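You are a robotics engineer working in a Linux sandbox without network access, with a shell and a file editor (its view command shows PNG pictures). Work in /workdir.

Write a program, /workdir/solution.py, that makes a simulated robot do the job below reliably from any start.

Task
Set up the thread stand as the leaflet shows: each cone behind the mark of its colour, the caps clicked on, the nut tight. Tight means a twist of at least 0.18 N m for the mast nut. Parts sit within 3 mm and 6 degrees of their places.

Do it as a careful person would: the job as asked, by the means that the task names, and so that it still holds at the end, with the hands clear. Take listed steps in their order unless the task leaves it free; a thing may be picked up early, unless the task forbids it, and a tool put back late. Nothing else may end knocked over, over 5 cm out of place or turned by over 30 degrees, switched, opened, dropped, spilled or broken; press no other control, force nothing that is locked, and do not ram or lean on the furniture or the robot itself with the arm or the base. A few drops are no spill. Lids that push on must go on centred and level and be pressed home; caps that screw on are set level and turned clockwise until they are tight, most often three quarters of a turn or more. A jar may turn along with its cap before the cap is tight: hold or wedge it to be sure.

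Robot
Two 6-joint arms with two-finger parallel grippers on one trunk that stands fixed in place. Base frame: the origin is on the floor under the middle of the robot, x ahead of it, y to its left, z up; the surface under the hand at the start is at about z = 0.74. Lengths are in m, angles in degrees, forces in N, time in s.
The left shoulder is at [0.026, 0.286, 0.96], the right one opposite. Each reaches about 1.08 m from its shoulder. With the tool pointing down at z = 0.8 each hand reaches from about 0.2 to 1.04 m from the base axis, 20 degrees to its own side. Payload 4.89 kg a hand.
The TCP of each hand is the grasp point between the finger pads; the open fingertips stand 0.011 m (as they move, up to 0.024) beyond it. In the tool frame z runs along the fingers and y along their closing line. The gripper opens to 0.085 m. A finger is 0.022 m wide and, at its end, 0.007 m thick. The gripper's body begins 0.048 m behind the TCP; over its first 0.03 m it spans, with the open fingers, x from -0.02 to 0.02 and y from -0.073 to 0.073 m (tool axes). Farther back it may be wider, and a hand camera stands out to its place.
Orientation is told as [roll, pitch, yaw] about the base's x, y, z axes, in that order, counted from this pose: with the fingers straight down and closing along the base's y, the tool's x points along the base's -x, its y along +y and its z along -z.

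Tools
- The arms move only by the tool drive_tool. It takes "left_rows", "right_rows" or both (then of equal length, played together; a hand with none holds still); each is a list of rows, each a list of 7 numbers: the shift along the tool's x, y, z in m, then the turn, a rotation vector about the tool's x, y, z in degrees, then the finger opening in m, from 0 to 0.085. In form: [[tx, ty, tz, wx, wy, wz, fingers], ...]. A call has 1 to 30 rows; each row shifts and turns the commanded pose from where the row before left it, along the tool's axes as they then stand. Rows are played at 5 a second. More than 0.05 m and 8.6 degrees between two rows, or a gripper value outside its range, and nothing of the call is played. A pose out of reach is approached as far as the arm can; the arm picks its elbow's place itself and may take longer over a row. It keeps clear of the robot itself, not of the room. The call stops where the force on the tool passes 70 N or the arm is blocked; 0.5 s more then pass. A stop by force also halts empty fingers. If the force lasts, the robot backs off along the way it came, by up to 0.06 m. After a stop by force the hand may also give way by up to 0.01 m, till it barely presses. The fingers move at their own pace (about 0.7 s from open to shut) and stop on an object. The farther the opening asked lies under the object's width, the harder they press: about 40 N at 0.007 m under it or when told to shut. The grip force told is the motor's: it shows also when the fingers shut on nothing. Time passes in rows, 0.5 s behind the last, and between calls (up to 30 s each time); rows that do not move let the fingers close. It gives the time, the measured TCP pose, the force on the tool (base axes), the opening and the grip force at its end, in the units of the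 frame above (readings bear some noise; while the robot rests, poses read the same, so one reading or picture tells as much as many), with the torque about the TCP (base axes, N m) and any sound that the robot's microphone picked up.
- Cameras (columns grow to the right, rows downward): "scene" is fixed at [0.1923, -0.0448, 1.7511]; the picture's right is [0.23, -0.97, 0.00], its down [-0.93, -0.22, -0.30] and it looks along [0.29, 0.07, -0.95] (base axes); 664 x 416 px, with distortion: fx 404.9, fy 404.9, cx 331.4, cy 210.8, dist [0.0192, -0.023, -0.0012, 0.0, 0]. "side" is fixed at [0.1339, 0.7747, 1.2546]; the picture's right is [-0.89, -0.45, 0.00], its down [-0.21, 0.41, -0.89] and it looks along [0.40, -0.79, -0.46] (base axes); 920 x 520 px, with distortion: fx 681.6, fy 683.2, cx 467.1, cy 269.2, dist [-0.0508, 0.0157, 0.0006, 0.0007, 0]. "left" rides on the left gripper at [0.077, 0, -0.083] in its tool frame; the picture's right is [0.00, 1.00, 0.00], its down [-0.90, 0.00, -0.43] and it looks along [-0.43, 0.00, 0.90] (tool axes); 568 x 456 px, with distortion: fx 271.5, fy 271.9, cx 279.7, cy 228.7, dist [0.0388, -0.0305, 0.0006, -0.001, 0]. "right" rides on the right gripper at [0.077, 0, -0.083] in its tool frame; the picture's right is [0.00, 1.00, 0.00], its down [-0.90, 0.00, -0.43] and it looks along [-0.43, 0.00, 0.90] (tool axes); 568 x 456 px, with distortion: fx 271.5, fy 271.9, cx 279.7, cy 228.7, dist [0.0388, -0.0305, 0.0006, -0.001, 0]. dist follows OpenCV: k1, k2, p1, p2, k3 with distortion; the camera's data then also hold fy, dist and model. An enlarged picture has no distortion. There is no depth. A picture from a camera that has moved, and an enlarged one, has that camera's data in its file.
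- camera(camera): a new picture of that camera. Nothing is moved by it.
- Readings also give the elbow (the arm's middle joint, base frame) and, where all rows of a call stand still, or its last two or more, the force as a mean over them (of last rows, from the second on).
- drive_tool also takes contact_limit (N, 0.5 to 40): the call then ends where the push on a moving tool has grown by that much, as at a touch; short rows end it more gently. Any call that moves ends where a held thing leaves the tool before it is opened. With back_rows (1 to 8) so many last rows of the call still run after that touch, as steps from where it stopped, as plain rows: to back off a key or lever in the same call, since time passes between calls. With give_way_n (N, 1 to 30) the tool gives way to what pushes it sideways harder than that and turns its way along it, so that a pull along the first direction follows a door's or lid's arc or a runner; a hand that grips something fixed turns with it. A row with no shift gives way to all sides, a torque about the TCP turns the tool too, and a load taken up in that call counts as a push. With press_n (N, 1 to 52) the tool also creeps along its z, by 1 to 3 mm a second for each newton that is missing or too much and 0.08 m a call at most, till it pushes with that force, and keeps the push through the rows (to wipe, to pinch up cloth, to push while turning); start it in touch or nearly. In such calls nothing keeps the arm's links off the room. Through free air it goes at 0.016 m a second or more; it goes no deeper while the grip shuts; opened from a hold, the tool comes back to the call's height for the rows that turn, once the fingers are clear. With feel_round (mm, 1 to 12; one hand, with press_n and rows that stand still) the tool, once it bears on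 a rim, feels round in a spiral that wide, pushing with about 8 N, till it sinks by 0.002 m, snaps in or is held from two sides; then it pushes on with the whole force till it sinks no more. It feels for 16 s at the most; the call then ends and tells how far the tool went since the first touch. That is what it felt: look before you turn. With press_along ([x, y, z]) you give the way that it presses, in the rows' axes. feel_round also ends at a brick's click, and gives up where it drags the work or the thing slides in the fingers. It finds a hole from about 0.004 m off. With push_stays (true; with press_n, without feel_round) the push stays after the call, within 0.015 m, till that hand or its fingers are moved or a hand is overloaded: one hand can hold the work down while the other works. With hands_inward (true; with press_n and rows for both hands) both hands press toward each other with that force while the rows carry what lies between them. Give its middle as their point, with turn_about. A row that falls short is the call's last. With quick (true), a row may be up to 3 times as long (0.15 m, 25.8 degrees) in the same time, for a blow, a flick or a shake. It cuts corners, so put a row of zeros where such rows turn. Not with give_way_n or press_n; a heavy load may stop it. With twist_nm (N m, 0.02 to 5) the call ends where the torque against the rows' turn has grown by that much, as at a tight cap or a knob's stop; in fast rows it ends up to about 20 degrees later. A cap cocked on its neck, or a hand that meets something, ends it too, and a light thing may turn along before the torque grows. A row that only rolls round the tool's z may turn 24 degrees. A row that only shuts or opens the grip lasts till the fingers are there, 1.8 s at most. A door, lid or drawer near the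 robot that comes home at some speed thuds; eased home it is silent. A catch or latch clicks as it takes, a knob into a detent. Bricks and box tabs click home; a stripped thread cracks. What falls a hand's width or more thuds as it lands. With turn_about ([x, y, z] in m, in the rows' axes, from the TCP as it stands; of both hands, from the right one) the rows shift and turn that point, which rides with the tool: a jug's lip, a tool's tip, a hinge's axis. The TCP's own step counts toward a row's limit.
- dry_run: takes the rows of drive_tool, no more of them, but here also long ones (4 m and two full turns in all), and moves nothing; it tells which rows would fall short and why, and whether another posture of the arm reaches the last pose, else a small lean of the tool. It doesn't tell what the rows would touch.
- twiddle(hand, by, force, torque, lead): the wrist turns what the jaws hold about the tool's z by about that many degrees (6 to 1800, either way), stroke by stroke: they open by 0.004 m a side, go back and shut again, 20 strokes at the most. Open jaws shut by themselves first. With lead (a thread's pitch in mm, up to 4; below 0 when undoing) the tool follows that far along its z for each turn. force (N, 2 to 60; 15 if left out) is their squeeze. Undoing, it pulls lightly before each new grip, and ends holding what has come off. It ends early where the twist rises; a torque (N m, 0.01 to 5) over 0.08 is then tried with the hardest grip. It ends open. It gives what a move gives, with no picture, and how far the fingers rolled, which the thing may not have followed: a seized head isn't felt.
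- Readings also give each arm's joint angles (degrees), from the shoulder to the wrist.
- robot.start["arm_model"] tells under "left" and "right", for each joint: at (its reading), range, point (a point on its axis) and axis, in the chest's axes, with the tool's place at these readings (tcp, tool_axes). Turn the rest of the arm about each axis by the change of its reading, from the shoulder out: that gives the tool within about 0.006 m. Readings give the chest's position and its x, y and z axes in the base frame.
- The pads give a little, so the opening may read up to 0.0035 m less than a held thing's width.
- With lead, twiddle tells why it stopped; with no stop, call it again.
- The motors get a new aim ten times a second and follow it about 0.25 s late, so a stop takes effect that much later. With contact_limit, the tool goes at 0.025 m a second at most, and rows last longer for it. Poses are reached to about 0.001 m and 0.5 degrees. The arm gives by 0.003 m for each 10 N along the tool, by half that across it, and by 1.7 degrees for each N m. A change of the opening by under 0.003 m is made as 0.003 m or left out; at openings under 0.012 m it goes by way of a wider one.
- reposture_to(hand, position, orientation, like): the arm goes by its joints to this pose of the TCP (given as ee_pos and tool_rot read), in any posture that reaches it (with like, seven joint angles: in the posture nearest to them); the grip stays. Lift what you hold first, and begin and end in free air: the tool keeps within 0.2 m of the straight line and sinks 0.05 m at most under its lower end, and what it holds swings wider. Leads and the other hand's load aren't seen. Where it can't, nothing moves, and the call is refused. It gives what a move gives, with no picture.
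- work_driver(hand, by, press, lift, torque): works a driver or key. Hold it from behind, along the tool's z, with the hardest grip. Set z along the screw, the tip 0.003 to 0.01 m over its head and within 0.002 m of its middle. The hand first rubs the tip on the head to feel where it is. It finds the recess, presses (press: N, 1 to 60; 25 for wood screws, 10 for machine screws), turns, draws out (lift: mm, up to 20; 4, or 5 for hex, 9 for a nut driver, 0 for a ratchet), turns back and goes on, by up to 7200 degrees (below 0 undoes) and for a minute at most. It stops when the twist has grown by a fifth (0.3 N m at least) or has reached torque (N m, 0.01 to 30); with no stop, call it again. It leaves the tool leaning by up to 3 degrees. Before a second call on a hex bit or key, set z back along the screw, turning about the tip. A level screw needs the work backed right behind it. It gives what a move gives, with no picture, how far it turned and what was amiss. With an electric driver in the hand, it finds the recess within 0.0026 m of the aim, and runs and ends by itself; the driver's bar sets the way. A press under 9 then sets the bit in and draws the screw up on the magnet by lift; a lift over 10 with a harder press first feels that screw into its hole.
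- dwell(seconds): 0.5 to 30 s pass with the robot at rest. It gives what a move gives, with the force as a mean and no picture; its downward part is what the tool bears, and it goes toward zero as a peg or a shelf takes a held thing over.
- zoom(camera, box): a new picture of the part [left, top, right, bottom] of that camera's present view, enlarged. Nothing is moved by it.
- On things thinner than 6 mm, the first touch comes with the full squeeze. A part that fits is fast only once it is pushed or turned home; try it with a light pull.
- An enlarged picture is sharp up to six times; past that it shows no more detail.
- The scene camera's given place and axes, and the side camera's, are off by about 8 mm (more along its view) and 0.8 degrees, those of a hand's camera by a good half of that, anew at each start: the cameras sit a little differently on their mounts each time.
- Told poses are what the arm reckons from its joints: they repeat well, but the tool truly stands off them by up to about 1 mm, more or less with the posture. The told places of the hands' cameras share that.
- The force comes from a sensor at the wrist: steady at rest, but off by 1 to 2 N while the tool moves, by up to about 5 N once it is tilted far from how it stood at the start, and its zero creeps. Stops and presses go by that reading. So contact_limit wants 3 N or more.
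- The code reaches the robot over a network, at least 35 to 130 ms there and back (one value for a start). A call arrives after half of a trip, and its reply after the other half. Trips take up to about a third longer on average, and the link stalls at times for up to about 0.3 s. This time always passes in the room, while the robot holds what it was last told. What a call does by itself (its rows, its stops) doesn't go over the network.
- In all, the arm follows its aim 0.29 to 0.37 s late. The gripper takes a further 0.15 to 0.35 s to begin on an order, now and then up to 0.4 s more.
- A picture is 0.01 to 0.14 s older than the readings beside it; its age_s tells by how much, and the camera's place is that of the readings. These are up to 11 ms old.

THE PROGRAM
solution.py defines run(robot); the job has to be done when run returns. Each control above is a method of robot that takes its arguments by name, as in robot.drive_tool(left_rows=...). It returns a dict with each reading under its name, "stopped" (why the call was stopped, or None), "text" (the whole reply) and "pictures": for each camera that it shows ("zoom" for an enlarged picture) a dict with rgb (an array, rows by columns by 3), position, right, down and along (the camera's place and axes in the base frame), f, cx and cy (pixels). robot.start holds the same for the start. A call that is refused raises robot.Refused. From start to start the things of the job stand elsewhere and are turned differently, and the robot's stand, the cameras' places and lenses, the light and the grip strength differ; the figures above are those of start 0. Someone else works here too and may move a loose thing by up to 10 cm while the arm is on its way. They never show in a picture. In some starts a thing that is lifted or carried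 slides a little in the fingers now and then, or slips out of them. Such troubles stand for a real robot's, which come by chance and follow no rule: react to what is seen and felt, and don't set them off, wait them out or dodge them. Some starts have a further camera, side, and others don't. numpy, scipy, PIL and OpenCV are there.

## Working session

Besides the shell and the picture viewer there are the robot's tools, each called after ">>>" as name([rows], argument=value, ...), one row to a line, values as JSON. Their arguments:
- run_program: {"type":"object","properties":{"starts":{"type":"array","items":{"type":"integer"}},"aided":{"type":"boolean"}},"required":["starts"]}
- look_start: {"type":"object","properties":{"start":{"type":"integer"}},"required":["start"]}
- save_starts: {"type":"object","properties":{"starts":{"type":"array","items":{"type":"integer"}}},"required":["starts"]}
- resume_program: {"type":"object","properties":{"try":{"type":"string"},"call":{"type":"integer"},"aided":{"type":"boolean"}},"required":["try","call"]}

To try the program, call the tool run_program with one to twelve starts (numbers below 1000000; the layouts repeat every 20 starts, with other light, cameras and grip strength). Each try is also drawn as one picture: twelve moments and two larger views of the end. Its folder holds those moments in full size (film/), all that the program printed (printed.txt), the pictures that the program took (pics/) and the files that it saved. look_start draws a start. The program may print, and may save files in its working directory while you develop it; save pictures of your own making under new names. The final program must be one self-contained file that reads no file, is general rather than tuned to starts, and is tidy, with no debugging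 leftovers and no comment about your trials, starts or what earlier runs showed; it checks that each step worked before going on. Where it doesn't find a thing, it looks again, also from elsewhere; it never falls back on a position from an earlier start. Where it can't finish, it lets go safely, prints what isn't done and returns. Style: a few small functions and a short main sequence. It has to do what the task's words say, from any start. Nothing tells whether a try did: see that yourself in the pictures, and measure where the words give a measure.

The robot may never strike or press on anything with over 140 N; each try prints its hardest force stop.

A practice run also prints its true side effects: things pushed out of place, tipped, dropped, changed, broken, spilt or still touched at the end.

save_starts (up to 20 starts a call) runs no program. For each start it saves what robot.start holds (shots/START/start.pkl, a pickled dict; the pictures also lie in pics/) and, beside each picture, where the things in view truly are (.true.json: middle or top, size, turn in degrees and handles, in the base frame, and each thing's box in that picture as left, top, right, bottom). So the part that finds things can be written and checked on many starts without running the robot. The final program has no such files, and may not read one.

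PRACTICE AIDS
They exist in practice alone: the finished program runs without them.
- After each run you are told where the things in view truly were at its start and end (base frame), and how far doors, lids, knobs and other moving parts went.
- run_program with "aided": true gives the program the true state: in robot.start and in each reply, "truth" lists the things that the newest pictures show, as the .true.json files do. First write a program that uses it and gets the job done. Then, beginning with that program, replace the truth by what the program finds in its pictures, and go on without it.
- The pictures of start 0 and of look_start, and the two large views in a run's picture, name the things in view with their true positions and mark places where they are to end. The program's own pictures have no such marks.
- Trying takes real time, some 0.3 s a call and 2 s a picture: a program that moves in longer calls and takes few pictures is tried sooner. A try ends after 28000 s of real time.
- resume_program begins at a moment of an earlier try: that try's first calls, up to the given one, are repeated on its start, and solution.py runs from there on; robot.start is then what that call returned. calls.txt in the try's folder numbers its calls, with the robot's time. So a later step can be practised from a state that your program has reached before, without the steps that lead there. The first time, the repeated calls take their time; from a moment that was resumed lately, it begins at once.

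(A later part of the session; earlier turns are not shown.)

```bash
cd /workdir; cmp solution.py runs/053_start239/solution.py && echo same; cp solution.py final_candidate.py; python3 - <<'EOF'
from PIL import Image, ImageDraw
import glob,os,numpy as np, cv2
ds=sorted(glob.glob('runs/053_*'))
key=lambda p:int(os.path.basename(p).split('_')[0])
W=Image.new('RGB',(4*360,3*400+230))
for i,d in enumerate(ds):
    f=sorted(glob.glob(d+'/film/*.png'))[-1]
    im=Image.open(f).convert('RGB'); a=np.array(im).astype(int)
    m=(a[...,0]>190)&(a[...,0]-a[...,2]>110)&(a[...,1]>95)&(a[...,1]<175)&(a[...,0]-a[...,1]>55)
    n,l,s,c=cv2.connectedComponentsWithStats(cv2.dilate(np.uint8(m),np.ones((15,15),np.uint8)))
    k=1+np.argmax(s[1:,4]); x,y=c[k]
    W.paste(im.crop((int(x-105),int(y-60),int(x+105),int(y+80))).resize((360,240),Image.LANCZOS),(i%4*360,i//4*400))
    z=sorted(glob.glob(d+'/pics/*_zoom.png'),key=key)[-1]
    W.paste(Image.open(z).resize((199,160)),(i%4*360+80,i//4*400+240))
    ImageDraw.Draw(W).text((i%4*360+4,i//4*400+4),d[-3:],fill=(0,0,0))
d='runs/053_start233'; ps=sorted(glob.glob(d+'/pics/*.png'),key=key); nm=[os.path.basename(p) for p in ps]
trip=[i for i,p in enumerate(nm[:-2]) if 'zoom' not in p and 'zoom' in nm[i+1] and 'zoom' in nm[i+2] and int(nm[i+2][:3])-int(p[:3])==2]
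for j,t in enumerate(trip[7:12]):
    W.paste(Image.open(ps[t]).resize((286,230)),(j*288,1200))
W.save('tmp/m3.png')
EOF
```

```text
same
```

View /workdir/tmp/m3.png

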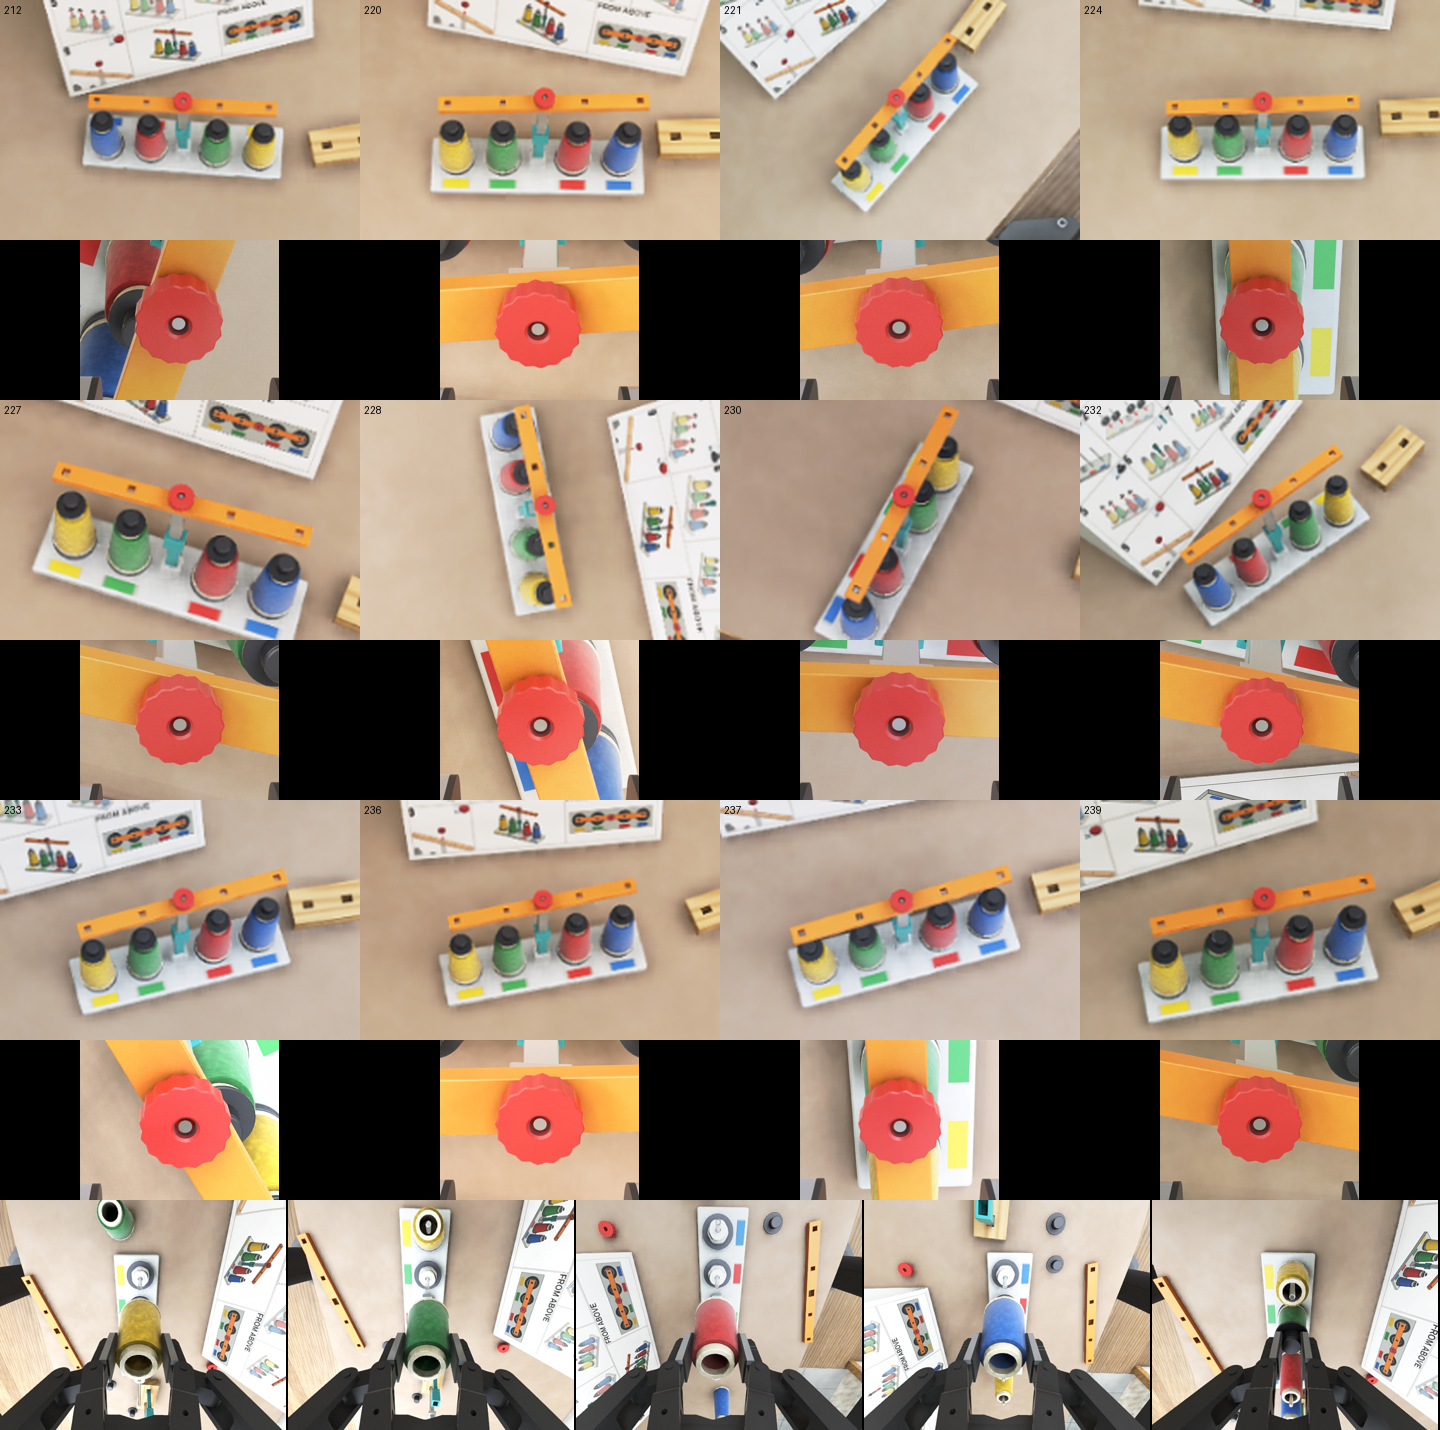

